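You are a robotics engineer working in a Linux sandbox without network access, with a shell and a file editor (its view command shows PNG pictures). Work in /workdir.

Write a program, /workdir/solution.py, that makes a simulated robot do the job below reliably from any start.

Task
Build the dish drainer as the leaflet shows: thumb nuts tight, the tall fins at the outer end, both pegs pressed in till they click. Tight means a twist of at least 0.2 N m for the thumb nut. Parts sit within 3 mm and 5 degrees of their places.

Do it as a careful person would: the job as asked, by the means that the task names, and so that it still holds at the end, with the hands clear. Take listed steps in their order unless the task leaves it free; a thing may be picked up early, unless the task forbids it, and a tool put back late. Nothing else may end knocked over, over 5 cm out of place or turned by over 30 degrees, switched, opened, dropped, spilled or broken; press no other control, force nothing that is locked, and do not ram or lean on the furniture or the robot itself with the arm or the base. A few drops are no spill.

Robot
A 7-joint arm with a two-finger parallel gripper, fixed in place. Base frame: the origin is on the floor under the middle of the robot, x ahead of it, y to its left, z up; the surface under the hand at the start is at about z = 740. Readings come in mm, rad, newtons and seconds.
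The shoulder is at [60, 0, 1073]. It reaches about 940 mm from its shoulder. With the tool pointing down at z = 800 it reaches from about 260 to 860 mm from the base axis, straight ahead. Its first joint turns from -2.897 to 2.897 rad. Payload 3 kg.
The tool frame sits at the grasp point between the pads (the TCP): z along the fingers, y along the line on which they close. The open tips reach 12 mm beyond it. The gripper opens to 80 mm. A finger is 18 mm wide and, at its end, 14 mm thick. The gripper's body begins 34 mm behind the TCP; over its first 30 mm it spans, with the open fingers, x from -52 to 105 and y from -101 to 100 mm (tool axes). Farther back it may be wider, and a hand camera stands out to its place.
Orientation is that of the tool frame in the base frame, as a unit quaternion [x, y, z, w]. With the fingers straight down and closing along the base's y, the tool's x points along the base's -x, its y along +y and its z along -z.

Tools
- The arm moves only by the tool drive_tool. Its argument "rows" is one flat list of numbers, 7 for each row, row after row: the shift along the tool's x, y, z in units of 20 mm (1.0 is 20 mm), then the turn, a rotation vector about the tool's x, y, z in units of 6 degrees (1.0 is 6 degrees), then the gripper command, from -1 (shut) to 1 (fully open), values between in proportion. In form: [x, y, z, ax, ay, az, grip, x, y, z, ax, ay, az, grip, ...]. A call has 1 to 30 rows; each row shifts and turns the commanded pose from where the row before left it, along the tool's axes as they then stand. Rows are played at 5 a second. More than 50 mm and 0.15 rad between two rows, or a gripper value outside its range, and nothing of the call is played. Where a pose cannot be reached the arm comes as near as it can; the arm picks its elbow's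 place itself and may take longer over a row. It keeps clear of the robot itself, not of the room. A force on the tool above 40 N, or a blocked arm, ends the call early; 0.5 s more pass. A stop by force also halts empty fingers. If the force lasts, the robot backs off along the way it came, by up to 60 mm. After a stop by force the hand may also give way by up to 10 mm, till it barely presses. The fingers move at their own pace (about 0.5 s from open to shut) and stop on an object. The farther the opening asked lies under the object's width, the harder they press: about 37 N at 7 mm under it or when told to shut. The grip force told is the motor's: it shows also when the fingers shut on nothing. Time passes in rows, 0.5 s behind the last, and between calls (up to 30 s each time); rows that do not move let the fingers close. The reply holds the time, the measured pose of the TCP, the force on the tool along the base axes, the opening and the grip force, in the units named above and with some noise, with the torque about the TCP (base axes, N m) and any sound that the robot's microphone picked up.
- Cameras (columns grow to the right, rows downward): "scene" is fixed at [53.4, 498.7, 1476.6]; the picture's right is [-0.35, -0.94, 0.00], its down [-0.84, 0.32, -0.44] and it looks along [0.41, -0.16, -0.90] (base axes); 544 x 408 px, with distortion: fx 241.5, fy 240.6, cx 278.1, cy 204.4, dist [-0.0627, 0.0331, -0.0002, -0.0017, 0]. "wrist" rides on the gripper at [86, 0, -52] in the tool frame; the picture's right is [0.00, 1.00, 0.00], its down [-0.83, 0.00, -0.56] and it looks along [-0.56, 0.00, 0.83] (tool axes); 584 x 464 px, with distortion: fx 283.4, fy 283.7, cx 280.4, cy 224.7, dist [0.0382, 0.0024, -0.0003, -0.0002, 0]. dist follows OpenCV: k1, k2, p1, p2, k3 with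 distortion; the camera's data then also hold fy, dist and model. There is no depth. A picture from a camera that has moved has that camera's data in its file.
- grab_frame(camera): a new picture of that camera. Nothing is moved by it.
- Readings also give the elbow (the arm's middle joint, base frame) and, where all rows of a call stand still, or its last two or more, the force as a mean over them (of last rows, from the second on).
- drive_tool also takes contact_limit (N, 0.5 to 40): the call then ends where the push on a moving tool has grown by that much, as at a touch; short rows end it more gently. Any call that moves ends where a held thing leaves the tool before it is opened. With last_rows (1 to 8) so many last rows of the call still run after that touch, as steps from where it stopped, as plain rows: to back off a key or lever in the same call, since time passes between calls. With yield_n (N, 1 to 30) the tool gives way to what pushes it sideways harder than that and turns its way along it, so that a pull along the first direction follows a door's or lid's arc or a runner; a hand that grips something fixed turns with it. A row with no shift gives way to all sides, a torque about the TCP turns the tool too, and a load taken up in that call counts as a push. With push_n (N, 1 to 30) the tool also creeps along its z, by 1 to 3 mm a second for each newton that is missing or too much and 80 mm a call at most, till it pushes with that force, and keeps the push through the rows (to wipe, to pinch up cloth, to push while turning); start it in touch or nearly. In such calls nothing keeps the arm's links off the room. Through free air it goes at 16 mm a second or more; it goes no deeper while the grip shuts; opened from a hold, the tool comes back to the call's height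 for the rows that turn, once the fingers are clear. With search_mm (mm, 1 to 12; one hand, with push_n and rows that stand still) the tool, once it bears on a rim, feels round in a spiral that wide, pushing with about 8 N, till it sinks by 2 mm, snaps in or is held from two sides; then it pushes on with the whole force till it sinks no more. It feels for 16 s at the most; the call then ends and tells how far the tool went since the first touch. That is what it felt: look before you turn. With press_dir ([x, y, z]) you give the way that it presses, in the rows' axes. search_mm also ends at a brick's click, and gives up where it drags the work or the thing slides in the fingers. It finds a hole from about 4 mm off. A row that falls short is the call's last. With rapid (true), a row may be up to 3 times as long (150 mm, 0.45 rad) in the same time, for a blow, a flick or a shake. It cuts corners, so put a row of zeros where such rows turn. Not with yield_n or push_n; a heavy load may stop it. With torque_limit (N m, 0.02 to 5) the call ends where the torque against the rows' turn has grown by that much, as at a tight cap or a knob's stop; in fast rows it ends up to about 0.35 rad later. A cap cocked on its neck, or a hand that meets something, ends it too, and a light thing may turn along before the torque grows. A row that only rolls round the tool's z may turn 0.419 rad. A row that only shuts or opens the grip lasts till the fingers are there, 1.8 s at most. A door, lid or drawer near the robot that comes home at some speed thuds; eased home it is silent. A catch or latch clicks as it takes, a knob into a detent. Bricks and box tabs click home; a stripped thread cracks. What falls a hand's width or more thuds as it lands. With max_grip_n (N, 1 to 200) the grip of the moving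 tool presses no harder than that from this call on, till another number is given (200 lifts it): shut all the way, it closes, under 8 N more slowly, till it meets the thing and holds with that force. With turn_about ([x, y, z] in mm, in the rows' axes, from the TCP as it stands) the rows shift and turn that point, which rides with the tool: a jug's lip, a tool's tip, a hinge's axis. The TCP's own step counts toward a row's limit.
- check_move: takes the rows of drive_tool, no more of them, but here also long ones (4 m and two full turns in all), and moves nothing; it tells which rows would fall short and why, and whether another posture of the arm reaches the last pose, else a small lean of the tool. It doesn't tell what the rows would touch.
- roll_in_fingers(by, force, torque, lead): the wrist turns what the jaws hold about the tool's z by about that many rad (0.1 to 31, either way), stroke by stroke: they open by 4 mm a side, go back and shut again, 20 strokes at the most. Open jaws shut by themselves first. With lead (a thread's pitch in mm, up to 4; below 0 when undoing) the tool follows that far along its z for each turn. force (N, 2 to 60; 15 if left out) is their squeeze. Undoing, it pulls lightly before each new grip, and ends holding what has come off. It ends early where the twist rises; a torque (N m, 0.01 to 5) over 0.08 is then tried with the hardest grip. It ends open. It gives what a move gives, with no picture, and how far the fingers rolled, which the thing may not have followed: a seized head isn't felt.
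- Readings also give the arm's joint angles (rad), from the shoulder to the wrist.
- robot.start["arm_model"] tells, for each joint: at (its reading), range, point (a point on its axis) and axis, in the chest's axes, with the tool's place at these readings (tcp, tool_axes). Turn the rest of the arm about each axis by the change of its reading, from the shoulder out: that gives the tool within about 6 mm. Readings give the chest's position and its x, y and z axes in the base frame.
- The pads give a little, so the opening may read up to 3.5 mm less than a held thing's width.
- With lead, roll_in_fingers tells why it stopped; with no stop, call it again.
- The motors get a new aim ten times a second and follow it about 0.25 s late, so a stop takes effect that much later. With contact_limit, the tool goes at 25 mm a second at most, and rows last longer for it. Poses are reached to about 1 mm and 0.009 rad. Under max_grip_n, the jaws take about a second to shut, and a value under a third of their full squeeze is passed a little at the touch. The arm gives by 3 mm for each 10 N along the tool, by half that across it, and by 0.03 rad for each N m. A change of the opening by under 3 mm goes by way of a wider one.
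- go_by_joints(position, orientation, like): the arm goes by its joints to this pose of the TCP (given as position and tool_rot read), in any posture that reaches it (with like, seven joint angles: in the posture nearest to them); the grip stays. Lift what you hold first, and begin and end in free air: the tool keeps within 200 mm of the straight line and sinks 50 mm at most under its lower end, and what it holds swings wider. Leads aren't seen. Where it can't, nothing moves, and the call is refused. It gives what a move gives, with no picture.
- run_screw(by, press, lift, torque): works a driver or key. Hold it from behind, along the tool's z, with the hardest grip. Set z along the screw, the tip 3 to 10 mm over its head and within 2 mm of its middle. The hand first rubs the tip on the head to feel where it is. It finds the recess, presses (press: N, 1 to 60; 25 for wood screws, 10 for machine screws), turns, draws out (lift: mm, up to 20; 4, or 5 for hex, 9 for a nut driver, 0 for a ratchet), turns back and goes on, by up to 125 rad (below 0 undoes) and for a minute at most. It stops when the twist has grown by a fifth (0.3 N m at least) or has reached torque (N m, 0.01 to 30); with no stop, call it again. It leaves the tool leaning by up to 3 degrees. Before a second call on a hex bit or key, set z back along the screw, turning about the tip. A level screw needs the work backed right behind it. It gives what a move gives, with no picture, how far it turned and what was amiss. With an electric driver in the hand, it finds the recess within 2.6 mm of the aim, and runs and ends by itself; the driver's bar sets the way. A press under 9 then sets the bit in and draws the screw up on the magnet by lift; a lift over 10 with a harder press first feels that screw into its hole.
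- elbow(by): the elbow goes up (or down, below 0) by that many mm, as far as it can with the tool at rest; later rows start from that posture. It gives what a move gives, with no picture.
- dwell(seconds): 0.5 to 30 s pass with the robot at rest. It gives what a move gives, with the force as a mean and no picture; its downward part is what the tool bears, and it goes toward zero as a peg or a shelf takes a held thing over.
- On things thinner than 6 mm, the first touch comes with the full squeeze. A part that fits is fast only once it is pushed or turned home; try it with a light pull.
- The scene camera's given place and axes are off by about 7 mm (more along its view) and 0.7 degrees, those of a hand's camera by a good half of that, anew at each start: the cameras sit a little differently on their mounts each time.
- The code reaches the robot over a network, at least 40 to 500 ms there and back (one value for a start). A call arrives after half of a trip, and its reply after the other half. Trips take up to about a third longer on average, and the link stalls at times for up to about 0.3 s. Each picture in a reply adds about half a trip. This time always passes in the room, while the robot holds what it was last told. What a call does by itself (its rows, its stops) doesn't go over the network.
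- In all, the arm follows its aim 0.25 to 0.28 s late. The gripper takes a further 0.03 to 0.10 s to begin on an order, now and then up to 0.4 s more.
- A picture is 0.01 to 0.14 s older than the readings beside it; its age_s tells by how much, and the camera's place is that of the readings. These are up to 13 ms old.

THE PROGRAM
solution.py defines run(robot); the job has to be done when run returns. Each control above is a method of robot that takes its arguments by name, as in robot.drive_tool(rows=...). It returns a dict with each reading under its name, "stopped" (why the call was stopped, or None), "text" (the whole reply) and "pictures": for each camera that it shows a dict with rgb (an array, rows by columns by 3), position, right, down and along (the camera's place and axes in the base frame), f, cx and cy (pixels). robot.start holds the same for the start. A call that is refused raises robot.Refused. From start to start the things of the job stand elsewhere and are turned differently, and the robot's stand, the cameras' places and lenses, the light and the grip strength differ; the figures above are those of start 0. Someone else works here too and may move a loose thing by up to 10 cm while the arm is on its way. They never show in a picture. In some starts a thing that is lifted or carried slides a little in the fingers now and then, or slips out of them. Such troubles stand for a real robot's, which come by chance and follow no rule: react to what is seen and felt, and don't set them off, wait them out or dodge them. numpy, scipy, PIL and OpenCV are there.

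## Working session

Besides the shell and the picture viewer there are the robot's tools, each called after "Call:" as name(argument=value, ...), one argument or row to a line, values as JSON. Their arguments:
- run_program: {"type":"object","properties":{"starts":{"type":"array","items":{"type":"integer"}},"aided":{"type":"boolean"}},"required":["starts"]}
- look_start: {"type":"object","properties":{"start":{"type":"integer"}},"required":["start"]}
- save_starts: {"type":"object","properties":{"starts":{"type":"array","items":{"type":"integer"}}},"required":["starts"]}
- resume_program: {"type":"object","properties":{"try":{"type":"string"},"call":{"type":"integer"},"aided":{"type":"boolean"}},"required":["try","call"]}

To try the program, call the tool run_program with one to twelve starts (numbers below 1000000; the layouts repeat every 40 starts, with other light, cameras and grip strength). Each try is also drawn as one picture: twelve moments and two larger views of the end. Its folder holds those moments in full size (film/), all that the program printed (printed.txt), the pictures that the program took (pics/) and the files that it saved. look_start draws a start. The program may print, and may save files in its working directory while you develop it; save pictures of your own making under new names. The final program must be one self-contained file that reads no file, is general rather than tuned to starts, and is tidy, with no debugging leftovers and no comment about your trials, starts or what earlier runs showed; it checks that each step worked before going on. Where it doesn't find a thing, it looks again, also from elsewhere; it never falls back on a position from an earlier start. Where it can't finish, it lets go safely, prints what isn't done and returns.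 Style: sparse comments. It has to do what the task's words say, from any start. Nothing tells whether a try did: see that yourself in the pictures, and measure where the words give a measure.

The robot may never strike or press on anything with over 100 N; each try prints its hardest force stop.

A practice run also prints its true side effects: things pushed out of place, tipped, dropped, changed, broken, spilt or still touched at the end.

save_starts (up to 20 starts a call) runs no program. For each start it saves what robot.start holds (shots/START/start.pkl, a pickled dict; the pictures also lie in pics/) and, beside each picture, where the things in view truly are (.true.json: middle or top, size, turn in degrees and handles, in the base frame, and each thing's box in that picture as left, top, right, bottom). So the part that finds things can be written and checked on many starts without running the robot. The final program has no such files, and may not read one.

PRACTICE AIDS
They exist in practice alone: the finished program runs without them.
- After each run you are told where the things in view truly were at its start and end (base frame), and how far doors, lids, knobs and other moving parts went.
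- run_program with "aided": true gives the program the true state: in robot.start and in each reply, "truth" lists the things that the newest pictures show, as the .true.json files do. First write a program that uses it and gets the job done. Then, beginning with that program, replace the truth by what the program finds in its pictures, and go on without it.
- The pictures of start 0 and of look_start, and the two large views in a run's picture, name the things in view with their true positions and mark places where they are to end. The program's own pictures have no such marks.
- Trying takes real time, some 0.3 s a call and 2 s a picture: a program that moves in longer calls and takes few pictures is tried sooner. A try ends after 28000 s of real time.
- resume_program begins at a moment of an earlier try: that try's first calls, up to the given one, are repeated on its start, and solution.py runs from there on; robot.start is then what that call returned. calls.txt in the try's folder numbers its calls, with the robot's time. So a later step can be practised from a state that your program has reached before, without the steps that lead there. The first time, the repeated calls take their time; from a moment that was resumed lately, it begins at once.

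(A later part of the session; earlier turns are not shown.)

View /workdir/tmp/lay0.png

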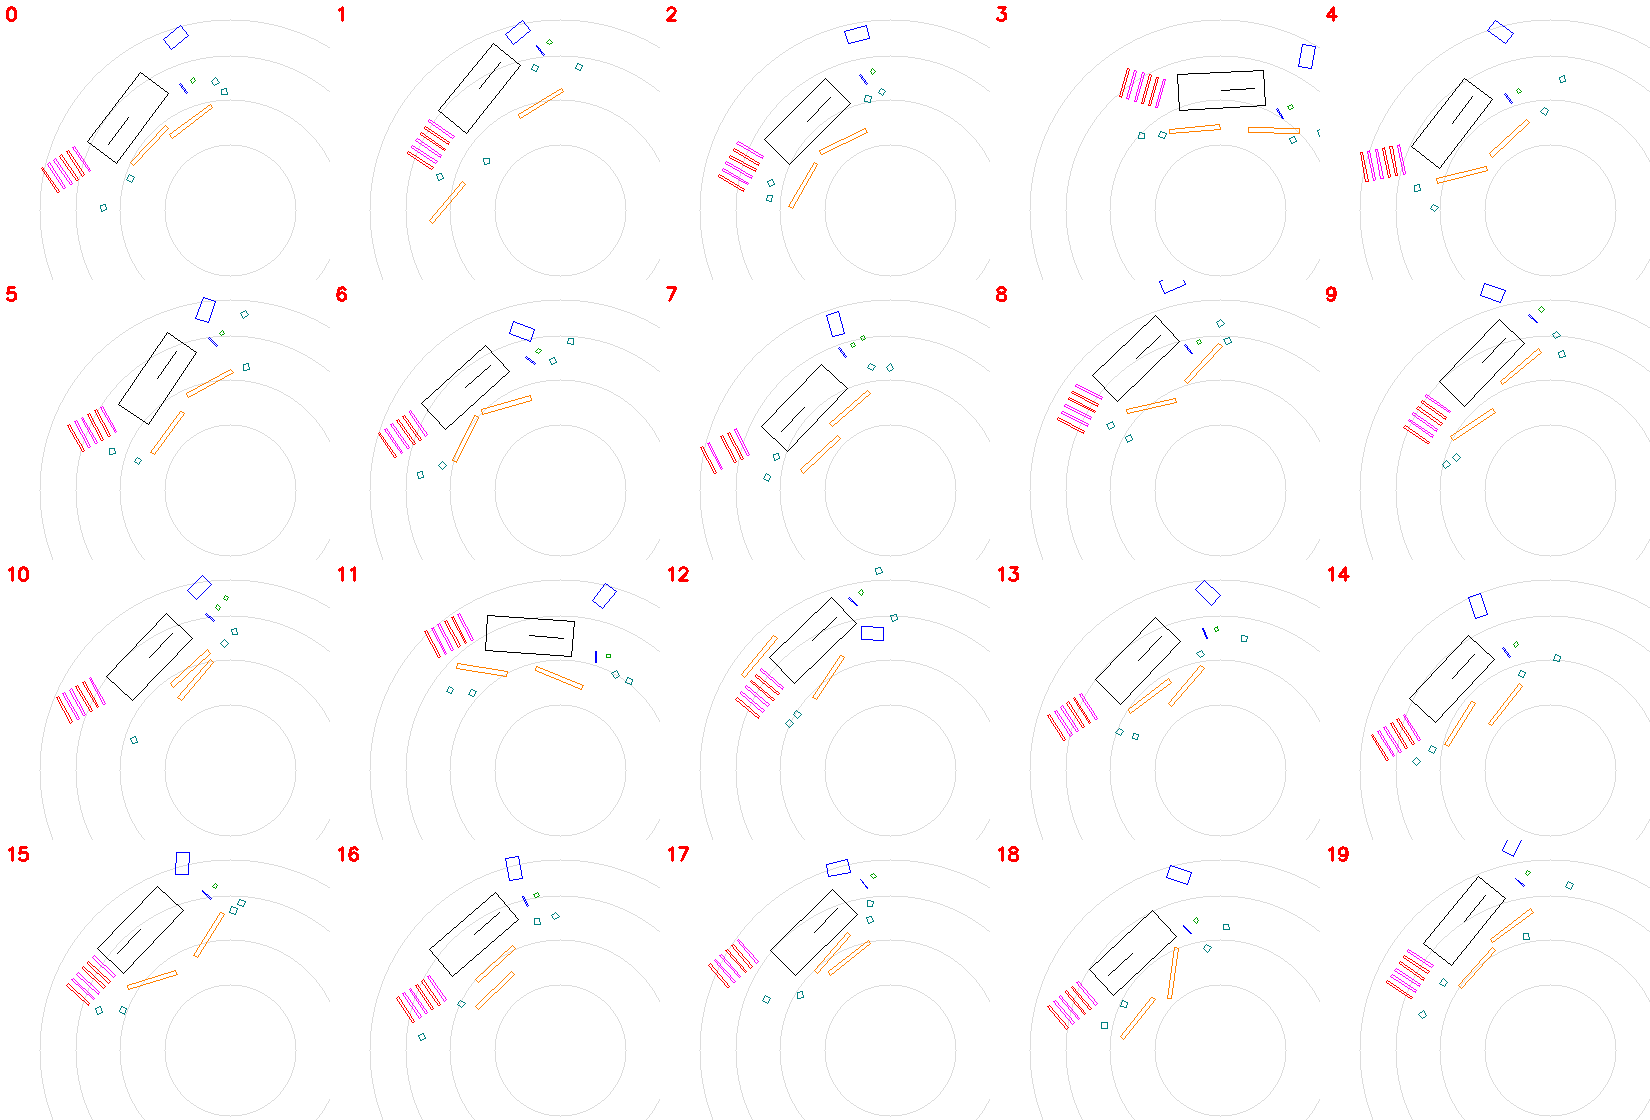

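View /workdir/tmp/lay20.png

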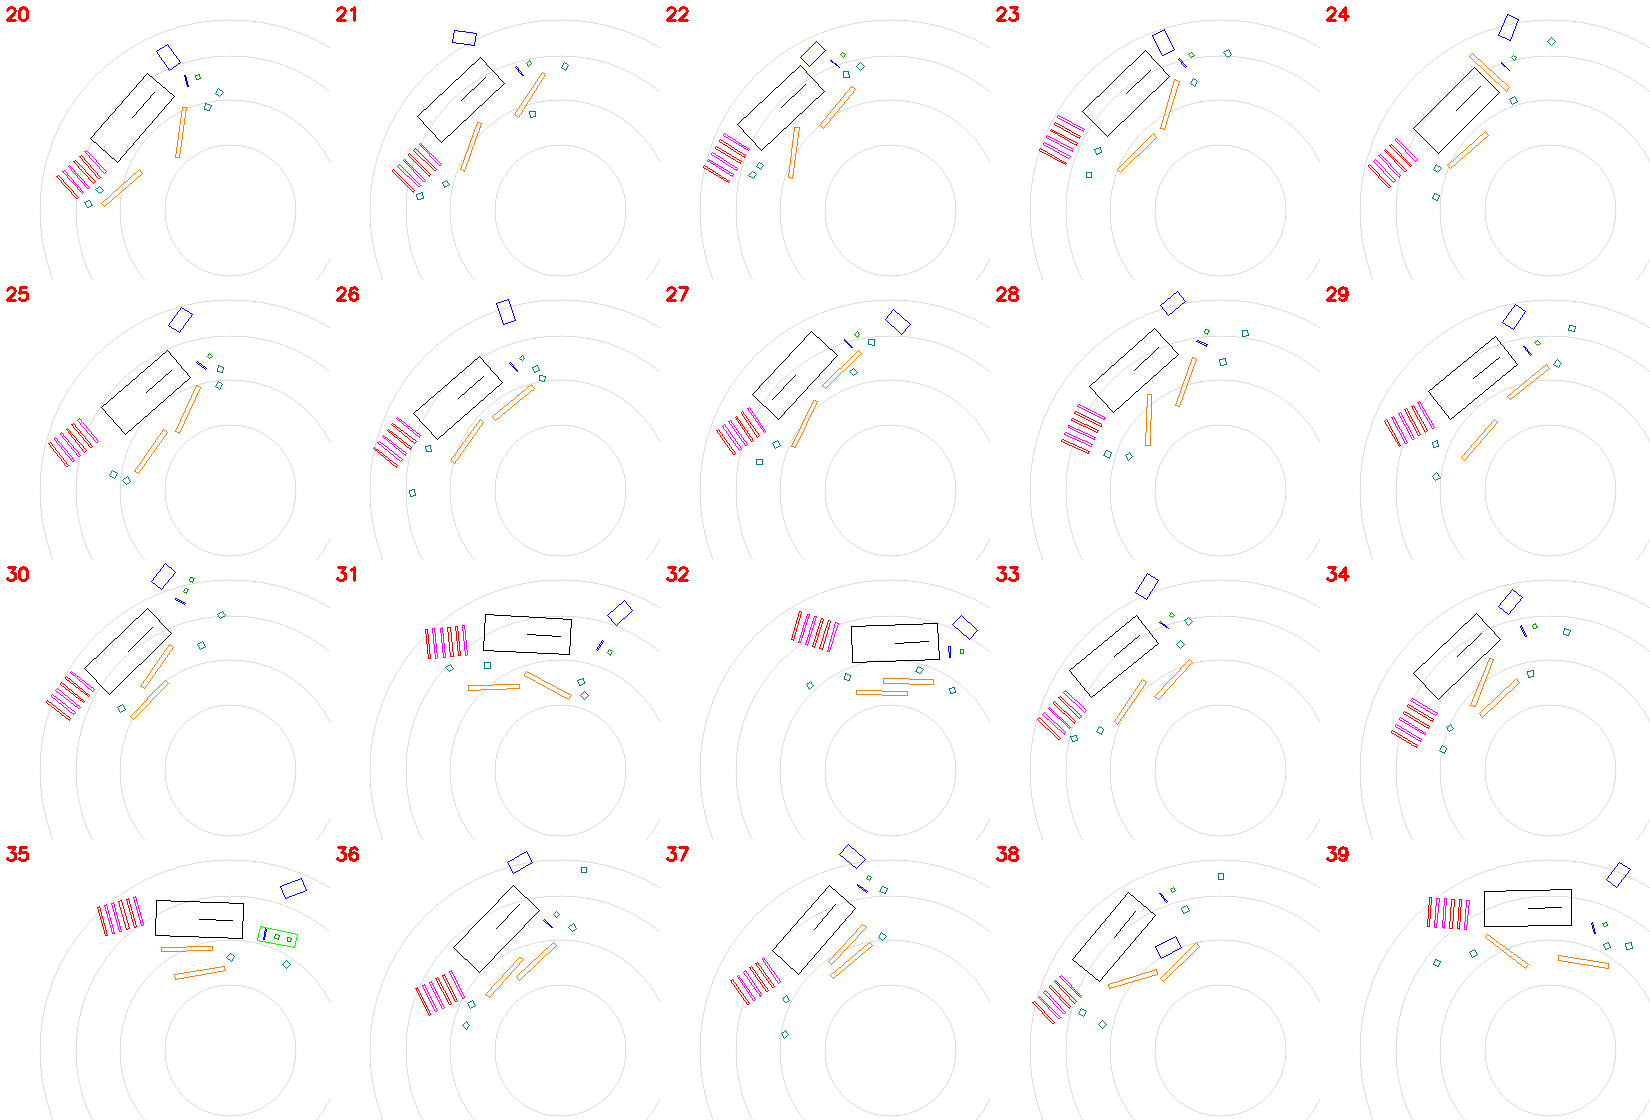

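```bash
cd /workdir; cat > tmp/base.py <<'E'
import numpy as np, cv2, pickle, time
from scipy.spatial.transform import Rotation as Rot
def down(yaw, pitch=0.0):
    # camera side looks toward yaw; pitch>0 swings the fingers outward
    R0=np.array([[-1,0,0],[0,1,0],[0,0,-1.]])
    return Rot.from_euler('z',yaw).as_matrix()@Rot.from_euler('y',-pitch).as_matrix()@R0
class Arm:
    def __init__(s,robot):
        s.r=robot; s.take(robot.start); s.g=1.0; s.n=0
    def take(s,o):
        s.o=o; s.p=np.array(o['position'],float); s.R=Rot.from_quat(o['tool_rot']).as_matrix(); return o
    def rows(s,p,R,step=40,ang=0.12,g=None,still=0):
        g=s.g if g is None else g
        rv=Rot.from_matrix(s.R.T@R).as_rotvec(); d=np.array(p,float)-s.p
        n=int(max(1,np.ceil(np.linalg.norm(d)/step),np.ceil(np.linalg.norm(rv)/ang)))
        out=[];Rc=s.R
        for i in range(n):
            out.append(list(Rc.T@d/n/20)+list(rv/n/np.radians(6))+[g]); Rc=Rc@Rot.from_rotvec(rv/n).as_matrix()
        return out+[[0]*6+[g]]*still
    def move(s,p,R=None,step=40,ang=0.12,g=None,still=0,**kw):
        R=s.R if R is None else R
        rows=s.rows(p,R,step,ang,g,still)
        if g is not None: s.g=g
        for i in range(0,len(rows),30):
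            t=time.time()
            o=s.take(s.r.drive_tool(rows=[float(v) for r in rows[i:i+30] for v in r],**kw))
            if o['stopped']: break
        print('move',np.round(p,1),'->',o['position'],'err',np.round(s.p-p,1),np.round(np.degrees(Rot.from_matrix(R.T@s.R).as_rotvec()),2),'F',o['force'],'w',o['grip_width'],o['stopped'],list(o.get('pictures',{})),'t',o['time_s'],'q',o['joint angles'])
        return o
    def snap(s,name,cam='wrist'):
        o=s.take(s.r.grab_frame(camera=cam))
        pickle.dump(dict(o),open(f'{name}.pkl','wb'))
        return o
E
cat tmp/base.py > solution.py; cat >> solution.py <<'E'
def run(robot):
    a=Arm(robot)
    print([m for m in dir(robot) if not m.startswith('_')])
    yaw=np.radians(53); u=np.array([np.cos(yaw),np.sin(yaw),0]); v=np.array([-u[1],u[0],0]); c=np.array([415,458,0.])
    Z=np.array([0,0,1.])
    o=a.move(c+Z*1050,down(yaw)); print(o['text']); print(o.keys())
    o=a.snap('a0'); print(o['text']); print(o.keys())
    for i,(du,dv,z) in enumerate([(30,0,960),(90,110,960),(90,0,960),(90,-110,960),(60,-110,880),(60,0,880),(60,110,880)]):
        a.move(c+u*du+v*dv+Z*z,down(yaw,np.radians(25)))
        a.snap(f'l{i}')
    for i,(du,dv,z) in enumerate([(0,110,850),(0,0,850),(0,-110,850)]):
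        a.move(c+u*du+v*dv+Z*z,down(yaw))
        a.snap(f's{i}')
E
```

```text
(no output)
```

Call:
run_program(
  starts=[0],
  aided=true,
)

```text
start 0: the program crashed; ended at 4 s after 2 calls; force stops 0; side effects: none; picture: runs/004_start0/film.png
truly, at the start (base frame, mm): drainer slab middle [415.0, 458.0, 765.0], turned 143.0 degrees; notched rail middle [291.0, 363.0, 751.0], turned 136.0 degrees; notched rail middle [400.0, 175.0, 751.0], turned 127.0 degrees; tall plate fin middle [135.0, 809.0, 795.0], turned -56.0 degrees; tall plate fin middle [191.0, 724.0, 795.0], turned -56.0 degrees; tall plate fin middle [210.0, 695.0, 795.0], turned -56.0 degrees; short plate fin middle [154.0, 780.0, 779.0], turned -56.0 degrees; short plate fin middle [172.0, 752.0, 779.0], turned -56.0 degrees; short plate fin middle [229.0, 667.0, 779.0], turned -56.0 degrees; cutlery holder middle [776.0, 243.0, 781.0], turned -51.0 degrees; cutlery divider middle [547.0, 211.0, 809.0], turned -51.0 degrees; thumb nut middle [141.0, 447.0, 748.0], turned -35.0 degrees; thumb nut middle [10.0, 569.0, 748.0], turned 104.0 degrees; thumb nut middle [577.0, 67.0, 748.0], turned 40.0 degrees; thumb nut middle [532.0, 26.0, 748.0], turned 5.0 degrees; drying peg middle [583.0, 167.0, 808.0], turned 129.0 degrees
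truly, at the end (base frame, mm): drainer slab middle [415.0, 458.0, 765.0], turned 143.0 degrees; notched rail middle [291.0, 363.0, 751.0], turned 136.0 degrees; notched rail middle [400.0, 175.0, 751.0], turned 127.0 degrees; tall plate fin middle [135.0, 809.0, 795.0], turned -56.0 degrees; tall plate fin middle [191.0, 724.0, 795.0], turned -56.0 degrees; tall plate fin middle [210.0, 695.0, 795.0], turned -56.0 degrees; short plate fin middle [154.0, 780.0, 779.0], turned -56.0 degrees; short plate fin middle [172.0, 752.0, 779.0], turned -56.0 degrees; short plate fin middle [229.0, 667.0, 779.0], turned -56.0 degrees; cutlery holder middle [776.0, 243.0, 781.0], turned -51.0 degrees; cutlery divider middle [547.0, 211.0, 809.0], turned -51.0 degrees; thumb nut middle [141.0, 447.0, 748.0], turned -35.0 degrees; thumb nut middle [10.0, 569.0, 748.0], turned 104.0 degrees; thumb nut middle [577.0, 67.0, 748.0], turned 40.0 degrees; thumb nut middle [532.0, 26.0, 748.0], turned 5.0 degrees; drying peg middle [583.0, 167.0, 808.0], turned 129.0 degrees
['Refused', 'start']
move [ 415.  458. 1050.] -> [416.1, 457.0, 1049.1] err [ 1.1 -1.  -0.9] [-0.15 -0.2  -0.13] F [0.3, -0.5, 0.4] w 80.1 None [] t 3.5 q [0.564, 0.119, 0.358, 1.986, -0.047, 1.04, 0.016]
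time_s: 3.5
position: [416.1, 457.0, 1049.1]
tool_rot: [-0.447, 0.894, 0.002, 0.001]
force: [0.3, -0.5, 0.4]
torque: [0.03, 0.01, 0.01]
grip_width: 80.1
grip_force: 0.0
joint angles: [0.564, 0.119, 0.358, 1.986, -0.047, 1.04, 0.016]
elbow: [140.9, 84.8, 1375.9]
joints allow a turn about the tool's z of: [2.094, -3.665]
chest position: [-0.1, -0.0, 1073.0]
chest axes: [[1.0, 0.0, 0.0], [0.0, 1.0, 0.0], [0.0, 0.0, 1.0]]
dict_keys(['stopped', 'text', 'time_s', 'position', 'tool_rot', 'force', 'torque', 'grip_width', 'grip_force', 'joint angles', 'elbow', "joints allow a turn about the tool's z of", 'chest position', 'chest axes', 'truth', 'pictures'])
Traceback (most recent call last):
  File "solution.py", line 40, in run
    o=a.snap('a0'); print(o['text']); print(o.keys())
  File "solution.py", line 31, in snap
    o=s.take(s.r.grab_frame(camera=cam))
  File "solution.py", line 11, in take
    s.o=o; s.p=np.array(o['position'],float); s.R=Rot.from_quat(o['tool_rot']).as_matrix(); return o
                        ~^^^^^^^^^^^^
KeyError: 'position'
```

```bash
cd /workdir; python3 - <<'E'
for f in ('tmp/base.py','solution.py'):
    s=open(f).read()
    s=s.replace("""        o=s.take(s.r.grab_frame(camera=cam))
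        pickle.dump(dict(o),open(f'{name}.pkl','wb'))""","""        o=s.r.grab_frame(camera=cam)
        pickle.dump({**s.o,**o},open(f'{name}.pkl','wb'))""")
    open(f,'w').write(s)
E
```

```text
(no output)
```

Call:
run_program(
  starts=[0],
  aided=true,
)

```text
start 0: the program ran to its end; ended at 20 s after 22 calls; force stops 0; side effects: none; picture: runs/005_start0/film.png
truly, at the start (base frame, mm): drainer slab middle [415.0, 458.0, 765.0], turned 143.0 degrees; notched rail middle [291.0, 363.0, 751.0], turned 136.0 degrees; notched rail middle [400.0, 175.0, 751.0], turned 127.0 degrees; tall plate fin middle [135.0, 809.0, 795.0], turned -56.0 degrees; tall plate fin middle [191.0, 724.0, 795.0], turned -56.0 degrees; tall plate fin middle [210.0, 695.0, 795.0], turned -56.0 degrees; short plate fin middle [154.0, 780.0, 779.0], turned -56.0 degrees; short plate fin middle [172.0, 752.0, 779.0], turned -56.0 degrees; short plate fin middle [229.0, 667.0, 779.0], turned -56.0 degrees; cutlery holder middle [776.0, 243.0, 781.0], turned -51.0 degrees; cutlery divider middle [547.0, 211.0, 809.0], turned -51.0 degrees; thumb nut middle [141.0, 447.0, 748.0], turned -35.0 degrees; thumb nut middle [10.0, 569.0, 748.0], turned 104.0 degrees; thumb nut middle [577.0, 67.0, 748.0], turned 40.0 degrees; thumb nut middle [532.0, 26.0, 748.0], turned 5.0 degrees; drying peg middle [583.0, 167.0, 808.0], turned 129.0 degrees
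truly, at the end (base frame, mm): drainer slab middle [415.0, 458.0, 765.0], turned 143.0 degrees; notched rail middle [291.0, 363.0, 751.0], turned 136.0 degrees; notched rail middle [400.0, 175.0, 751.0], turned 127.0 degrees; tall plate fin middle [135.0, 809.0, 795.0], turned -56.0 degrees; tall plate fin middle [191.0, 724.0, 795.0], turned -56.0 degrees; tall plate fin middle [210.0, 695.0, 795.0], turned -56.0 degrees; short plate fin middle [154.0, 780.0, 779.0], turned -56.0 degrees; short plate fin middle [172.0, 752.0, 779.0], turned -56.0 degrees; short plate fin middle [229.0, 667.0, 779.0], turned -56.0 degrees; cutlery divider middle [547.0, 211.0, 809.0], turned -51.0 degrees; thumb nut middle [141.0, 447.0, 748.0], turned -35.0 degrees; thumb nut middle [10.0, 569.0, 748.0], turned 104.0 degrees; thumb nut middle [577.0, 67.0, 748.0], turned 40.0 degrees; thumb nut middle [532.0, 26.0, 748.0], turned 5.0 degrees; dish drainer leaflet middle [673.0, 590.0, 873.0], turned -54.0 degrees; peg holder middle [583.0, 167.0, 758.0], turned -51.0 degrees
l_rot: [-0.447, 0.894, 0.002, 0.001]
force: [0.3, -0.5, 0.4]
torque: [0.03, 0.01, 0.01]
grip_width: 80.1
grip_force: 0.0
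joint angles: [0.564, 0.119, 0.358, 1.986, -0.047, 1.04, 0.016]
elbow: [140.9, 84.8, 1375.9]
joints allow a turn about the tool's z of: [2.094, -3.665]
chest position: [-0.1, -0.0, 1073.0]
chest axes: [[1.0, 0.0, 0.0], [0.0, 1.0, 0.0], [0.0, 0.0, 1.0]]
dict_keys(['stopped', 'text', 'time_s', 'position', 'tool_rot', 'force', 'torque', 'grip_width', 'grip_force', 'joint angles', 'elbow', "joints allow a turn about the tool's z of", 'chest position', 'chest axes', 'truth', 'pictures'])
taken
dict_keys(['stopped', 'text', 'taken', 'truth', 'pictures'])
move [433.1 482.  960. ] -> [431.6, 481.9, 961.5] err [-1.5 -0.1  1.5] [ 0.07  0.01 -0.04] F [0.9, 0.0, 0.5] w 80.1 None [] t 5.1 q [0.59, 0.208, 0.305, 2.29, -0.194, 0.222, 0.133]
move [381.3 596.1 960. ] -> [382.4, 596.4, 962.1] err [1.1 0.3 2.1] [0.25 0.22 0.08] F [-0.6, -0.1, 0.9] w 80.1 None [] t 6.7 q [0.853, 0.377, 0.218, 2.011, -0.384, 0.354, 0.449]
move [469.2 529.9 960. ] -> [467.8, 530.1, 958.7] err [-1.4  0.2 -1.3] [-0.08  0.06 -0.01] F [-0.4, 0.6, 0.2] w 80.1 None [] t 8.2 q [0.618, 0.365, 0.29, 2.061, -0.253, 0.302, 0.166]
move [557.  463.7 960. ] -> [557.2, 465.2, 958.8] err [ 0.2  1.5 -1.2] [-0.39  0.06 -0.2 ] F [-0.1, 0.8, 0.8] w 80.1 None [] t 9.7 q [0.38, 0.407, 0.372, 2.014, -0.131, 0.325, -0.12]
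move [539.  439.7 880. ] -> [539.4, 440.2, 880.8] err [0.4 0.5 0.8] [ 0.59 -0.15  0.21] F [-0.1, 0.4, 0.5] w 80.1 None [] t 11.3 q [0.443, 0.485, 0.272, 2.129, -0.202, 0.117, -0.066]
move [451.1 505.9 880. ] -> [451.1, 502.3, 877.1] err [-0.  -3.6 -2.9] [-0.06  0.05  0.09] F [-1.4, -0.3, 0.2] w 80.1 None [] t 12.8 q [0.759, 0.45, 0.119, 2.182, -0.25, 0.08, 0.175]
move [363.3 572.1 880. ] -> [363.7, 571.9, 881.8] err [ 0.4 -0.2  1.8] [-0.06  0.05  0.09] F [-0.8, 0.7, 0.0] w 80.1 None [] t 14.5 q [1.101, 0.457, -0.047, 2.136, -0.302, 0.124, 0.433]
move [327.2 524.2 850. ] -> [328.6, 525.4, 848.1] err [ 1.4  1.2 -1.9] [ 0.15 -0.31 -0.23] F [0.1, 0.6, 0.9] w 80.1 None [] t 16.9 q [0.948, 0.459, 0.15, 2.073, -0.119, 0.613, 0.25]
move [415. 458. 850.] -> [414.8, 457.0, 850.8] err [-0.2 -1.   0.8] [-0.36  0.21  0.13] F [-0.2, -0.2, 1.3] w 80.1 None [] t 18.3 q [0.777, 0.428, 0.131, 2.114, -0.084, 0.611, 0.042]
move [502.8 391.8 850. ] -> [505.4, 396.2, 853.5] err [2.6 4.4 3.5] [ 0.15  0.2  -0.23] F [0.2, 0.4, 0.0] w 80.1 None [] t 19.8 q [0.632, 0.461, 0.096, 2.044, -0.075, 0.644, -0.15]
```

```bash
cd /workdir; ls runs/*; ls runs/005*/pics; cat runs/005*/calls.txt | cut -c1-200
```

```text
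runs/002_start1:
pics

runs/004_start0:
calls.txt
film
film.png
pics
printed.txt
solution.py

runs/005_start0:
a0.pkl
calls.txt
film
film.png
l0.pkl
l1.pkl
l2.pkl
l3.pkl
l4.pkl
l5.pkl
l6.pkl
pics
printed.txt
s0.pkl
s1.pkl
s2.pkl
solution.py
000_scene.json
000_scene.png
000_wrist.json
000_wrist.png
002_wrist.json
002_wrist.png
005_wrist.json
005_wrist.png
007_wrist.json
007_wrist.png
009_wrist.json
009_wrist.png
011_wrist.json
011_wrist.png
014_wrist.json
014_wrist.png
016_wrist.json
016_wrist.png
018_wrist.json
018_wrist.png
021_wrist.json
021_wrist.png
023_wrist.json
023_wrist.png
025_wrist.json
025_wrist.png
1 3.5 s drive_tool
2 3.6 s grab_frame
3 5.1 s drive_tool
4 5.2 s grab_frame
5 6.7 s drive_tool
6 6.8 s grab_frame
7 8.2 s drive_tool
8 8.4 s grab_frame
9 9.7 s drive_tool
10 9.8 s grab_frame
11 11.3 s drive_tool
12 11.4 s grab_frame
13 12.8 s drive_tool
14 13.0 s grab_frame
15 14.5 s drive_tool
16 14.6 s grab_frame
17 16.9 s drive_tool
18 17.0 s grab_frame
19 18.3 s drive_tool
20 18.4 s grab_frame
21 19.8 s drive_tool
22 19.9 s grab_frame
```

```bash
cd /workdir; cat > tmp/show.py <<'E'
import sys,pickle,cv2,numpy as np
# usage: show.py out cols scale files...
out,cols,sc=sys.argv[1],int(sys.argv[2]),float(sys.argv[3])
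ims=[]
for f in sys.argv[4:]:
    if f.endswith('.pkl'):
        p=pickle.load(open(f,'rb'))['pictures']; im=p.get('wrist',p.get('scene'))['rgb'][:,:,::-1].copy()
    else: im=cv2.imread(f)
    im=cv2.resize(im,None,fx=sc,fy=sc,interpolation=cv2.INTER_CUBIC if sc>1 else cv2.INTER_AREA)
    cv2.putText(im,f.split('/')[-1][:-4],(3,16),0,0.55,(0,0,255),2)
    if ims: im=cv2.resize(im,ims[0].shape[1::-1])
    ims.append(im)
while len(ims)%cols: ims.append(np.zeros_like(ims[0]))
cv2.imwrite(out,np.vstack([np.hstack(ims[i:i+cols]) for i in range(0,len(ims),cols)]))
E
R=runs/005_start0; python3 tmp/show.py tmp/v.png 2 1.5 $R/l1.pkl $R/l3.pkl $R/l6.pkl $R/l4.pkl;  python3 tmp/show.py tmp/v2.png 2 1.3 $R/a0.pkl $R/s0.pkl $R/s1.pkl $R/s2.pkl
```

```text
(no output)
```

View /workdir/tmp/v.png

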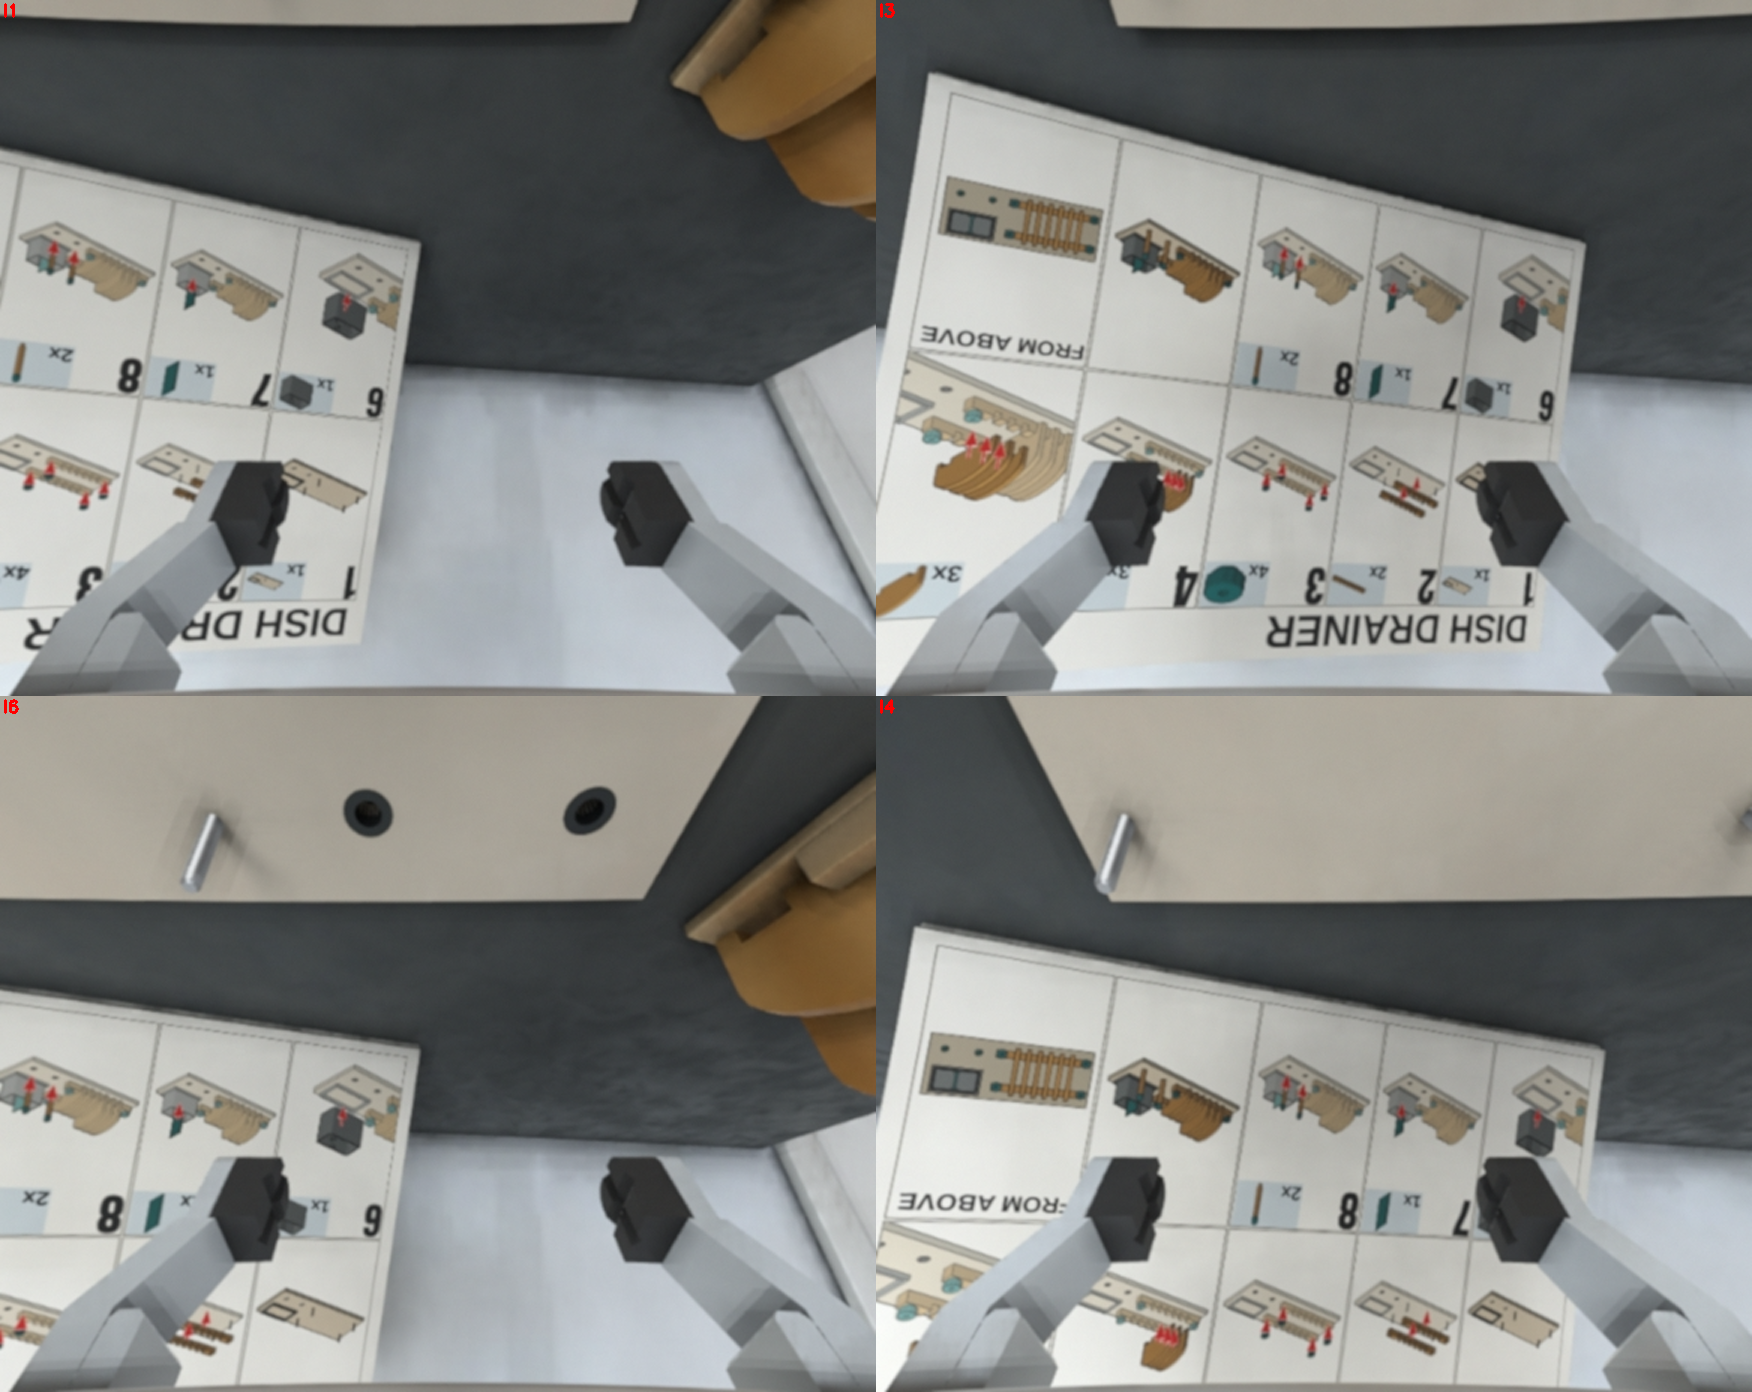

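View /workdir/tmp/v2.png

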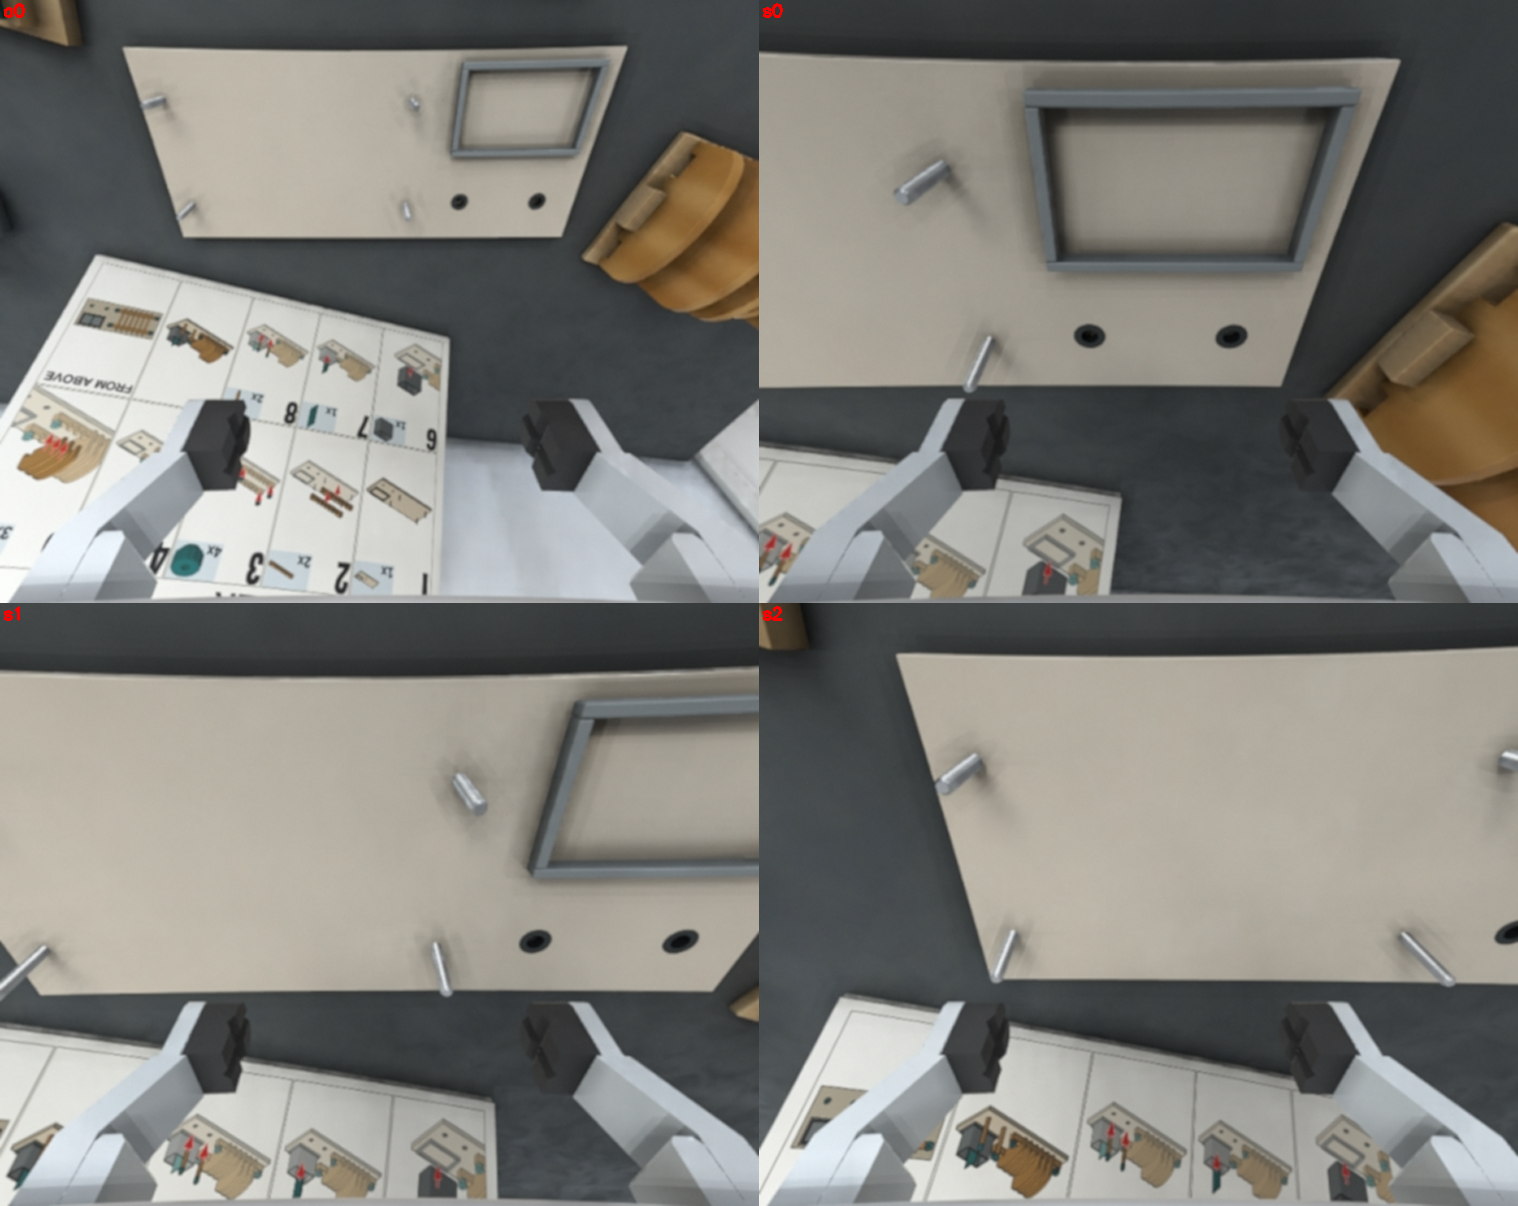

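```bash
cd /workdir; cat tmp/base.py > solution.py; cat >> solution.py <<'E'
def run(robot):
    a=Arm(robot); Z=np.array([0,0,1.])
    def U(d): return np.array([np.cos(np.radians(d)),np.sin(np.radians(d)),0])
    def view(name,c,yaw,pitch,dist,up=None):
        R=down(np.radians(yaw),np.radians(pitch))
        al=R@np.array([-0.56,0,0.83]); dn=R@np.array([-0.83,0,-0.56])
        cam=np.array(c,float)-dist*(al-0.15*dn)
        p=cam-R@np.array([86,0,-52])
        if up: a.move([a.p[0],a.p[1],up]); a.move([p[0],p[1],up],R)
        a.move(p,R,still=2); a.snap(name)
    view('peg0',[583,167,800],39,0,240,up=1000)
    view('peg1',[583,167,800],39,-25,230)
    view('peg2',[583,167,800],-20,0,240)
    view('peg3',[583,167,800],39,25,240)
    view('peg4',[583,167,800],100,0,240)
    view('hol0',[776,243,800],39,0,190,up=1000)
    view('hol1',[776,243,800],39,-20,190)
    view('hol2',[776,243,800],-30,0,190)
    view('nut0',[532,26,748],0,0,135,up=1000)
    view('nut1',[532,26,748],0,-30,135)
    view('nut2',[532,26,748],0,25,135)
    view('rail0',[400,175,751],37,0,190,up=1000)
    view('rail1',[400,175,751],37,-28,170)
    view('rail2',np.array([400,175,751])+U(127)*80,37,0,135)
    view('rail3',np.array([400,175,751])-U(127)*80,37,0,135)
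    view('rail4',np.array([400,175,751])-U(127)*80,37,-28,135)
    view('rail5',np.array([400,175,751])-U(127)*80,-30,0,135)
    view('fin0',[181,738,790],34,0,240,up=1000)
    view('fin1',[181,738,790],34,-25,240)
    view('fin2',[181,738,790],124,0,240)
    view('fin3',[229,667,780],124,20,200)
    view('fin4',[181,738,790],80,0,240)
    a.move([415,458,1000],down(np.radians(40)))
    for i,(dv,z) in enumerate([(100,930),(0,930),(-100,930),(100,840),(0,840),(-100,840)]):
        c=np.array([673,590,0])+U(126)*dv+Z*z+U(36)*(z-873)*0.55
        view(f'leaf{i}',c,36,25,170)
E

```

```text
(no output)
```

Call:
run_program(
  starts=[0],
  aided=true,
)

```text
start 0: the program ran to its end; ended at 92 s after 67 calls; force stops 0; side effects: none; picture: runs/006_start0/film.png
truly, at the start (base frame, mm): drainer slab middle [415.0, 458.0, 765.0], turned 143.0 degrees; notched rail middle [291.0, 363.0, 751.0], turned 136.0 degrees; notched rail middle [400.0, 175.0, 751.0], turned 127.0 degrees; tall plate fin middle [135.0, 809.0, 795.0], turned -56.0 degrees; tall plate fin middle [191.0, 724.0, 795.0], turned -56.0 degrees; tall plate fin middle [210.0, 695.0, 795.0], turned -56.0 degrees; short plate fin middle [154.0, 780.0, 779.0], turned -56.0 degrees; short plate fin middle [172.0, 752.0, 779.0], turned -56.0 degrees; short plate fin middle [229.0, 667.0, 779.0], turned -56.0 degrees; cutlery holder middle [776.0, 243.0, 781.0], turned -51.0 degrees; cutlery divider middle [547.0, 211.0, 809.0], turned -51.0 degrees; thumb nut middle [141.0, 447.0, 748.0], turned -35.0 degrees; thumb nut middle [10.0, 569.0, 748.0], turned 104.0 degrees; thumb nut middle [577.0, 67.0, 748.0], turned 40.0 degrees; thumb nut middle [532.0, 26.0, 748.0],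 turned 5.0 degrees; drying peg middle [583.0, 167.0, 808.0], turned 129.0 degrees
truly, at the end (base frame, mm): drainer slab middle [415.0, 458.0, 765.0], turned 143.0 degrees; notched rail middle [291.0, 363.0, 751.0], turned 136.0 degrees; notched rail middle [400.0, 175.0, 751.0], turned 127.0 degrees; tall plate fin middle [135.0, 809.0, 795.0], turned -56.0 degrees; tall plate fin middle [191.0, 724.0, 795.0], turned -56.0 degrees; tall plate fin middle [210.0, 695.0, 795.0], turned -56.0 degrees; short plate fin middle [154.0, 780.0, 779.0], turned -56.0 degrees; short plate fin middle [172.0, 752.0, 779.0], turned -56.0 degrees; short plate fin middle [229.0, 667.0, 779.0], turned -56.0 degrees; cutlery holder middle [776.0, 243.0, 781.0], turned -51.0 degrees; cutlery divider middle [547.0, 211.0, 809.0], turned -51.0 degrees; thumb nut middle [141.0, 447.0, 748.0], turned -35.0 degrees; thumb nut middle [10.0, 569.0, 748.0], turned 104.0 degrees; thumb nut middle [577.0, 67.0, 748.0], turned 40.0 degrees; thumb nut middle [532.0, 26.0, 748.0], turned 5.0 degrees; drying peg middle [583.0, 167.0, 808.0], turned 129.0 degrees
0.3, -0.3] w 80.1 None [] t 59.1 q [1.227, -0.468, -0.986, 2.545, -0.487, 0.929, 1.124]
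move [ 165.6  727.6 1000. ] -> [162.3, 726.4, 1005.5] err [-3.3 -1.2  5.5] [0.04 0.25 0.06] F [0.7, 0.2, 0.2] w 80.1 None [] t 63.4 q [1.749, 0.705, -0.463, 1.274, 0.312, 1.236, 0.688]
move [165.6 727.6 957.4] -> [165.7, 726.4, 955.2] err [ 0.1 -1.2 -2.2] [-0.12 -0.4   0.03] F [0.6, -0.5, 0.3] w 80.1 None [] t 64.8 q [1.742, 0.742, -0.44, 1.342, 0.321, 1.121, 0.672]
move [225.7 768.2 949.5] -> [198.4, 751.5, 952.6] err [-27.3 -16.7   3.1] [ -0.11 -11.12  -0.23] F [0.0, 0.0, 0.5] w 80.1 None [] t 66.4 q [1.415, 1.182, -0.264, 0.48, 0.403, 1.679, 0.7]
move [191.4 722.6 957.4] -> [193.2, 722.6, 957.1] err [ 1.8 -0.  -0.3] [ 0.01  0.26 -0.05] F [-1.3, 0.3, -0.6] w 80.1 None [] t 70.5 q [1.459, 0.703, -0.096, 1.33, 0.066, 1.115, -0.808]
move [254.6 629.1 902.5] -> [254.2, 628.5, 898.5] err [-0.4 -0.6 -4. ] [0.25 0.06 0.16] F [0.3, -0.3, 0.2] w 80.1 None [] t 72.5 q [1.147, 0.473, 0.099, 1.946, 0.443, 0.555, -1.288]
move [177.8 719.8 957.4] -> [175.6, 718.0, 959.8] err [-2.2 -1.8  2.4] [-0.42 -0.21 -0.34] F [-0.4, 0.0, 0.5] w 80.1 None [] t 75.2 q [1.566, 0.675, -0.209, 1.386, 0.155, 1.093, -0.072]
move [ 415  458 1000] -> [414.0, 458.8, 1002.7] err [-1.   0.8  2.7] [0.14 0.29 0.23] F [-0.6, 0.0, 0.5] w 80.1 None [] t 78.6 q [1.381, 0.188, -0.485, 2.033, 0.106, 0.948, 0.145]
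move [ 613.   670.  1028.8] -> [615.8, 670.3, 1029.6] err [2.8 0.3 0.8] [ 0.05 -0.12  0.08] F [-0.6, -0.5, -0.1] w 80.1 None [] t 81.3 q [1.068, 1.061, -0.419, 0.709, 0.281, 0.991, 0.202]
move [ 671.8  589.1 1028.8] -> [668.4, 590.3, 1030.3] err [-3.4  1.2  1.5] [ 0.05 -0.12  0.08] F [-0.2, -0.4, 0.2] w 80.1 None [] t 83.2 q [1.016, 0.878, -0.401, 1.04, 0.304, 0.84, 0.037]
move [ 730.6  508.2 1028.8] -> [732.7, 507.5, 1027.3] err [ 2.1 -0.7 -1.5] [-0.04 -0.02 -0.16] F [-0.4, -0.1, 0.2] w 80.1 None [] t 85.8 q [0.894, 0.853, -0.403, 1.093, 0.379, 0.819, -0.143]
move [573.  640.9 938.8] -> [572.7, 638.9, 941.2] err [-0.3 -2.   2.4] [ 0.02 -0.14 -0.06] F [0.3, 0.5, 0.6] w 80.1 None [] t 88.2 q [1.232, 0.871, -0.447, 1.316, 0.321, 0.607, 0.147]
move [631.7 560.  938.8] -> [631.3, 561.5, 938.5] err [-0.4  1.5 -0.3] [ 0.11  0.28 -0.15] F [-0.5, -0.7, -0.6] w 80.1 None [] t 90.1 q [1.098, 0.796, -0.4, 1.436, 0.349, 0.546, -0.023]
move [690.5 479.1 938.8] -> [690.6, 479.6, 938.1] err [ 0.1  0.5 -0.7] [-0.4   0.1   0.07] F [-0.1, -0.5, 0.0] w 80.1 None [] t 92.0 q [0.955, 0.761, -0.372, 1.489, 0.44, 0.525, -0.23]
```

```bash
cd /workdir; sed -i 's/    im=cv2.resize(im,None,fx=sc/    if "FLIP" in __import__("os").environ: im=im[::-1,::-1].copy()\n    im=cv2.resize(im,None,fx=sc/' tmp/show.py; export FLIP=1; R=runs/006_start0; python3 tmp/show.py tmp/v.png 3 1 $R/leaf[0-5].pkl;  python3 tmp/show.py tmp/v2.png 3 1 $R/peg[0-4].pkl $R/hol0.pkl; python3 tmp/show.py tmp/v3.png 3 1 $R/hol[12].pkl $R/nut?.pkl $R/rail0.pkl; python3 tmp/show.py tmp/v4.png 3 1 $R/rail[1-5].pkl $R/fin0.pkl;  python3 tmp/show.py tmp/v5.png 2 1.2 $R/fin[1-4].pkl
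```

```text
(no output)
```

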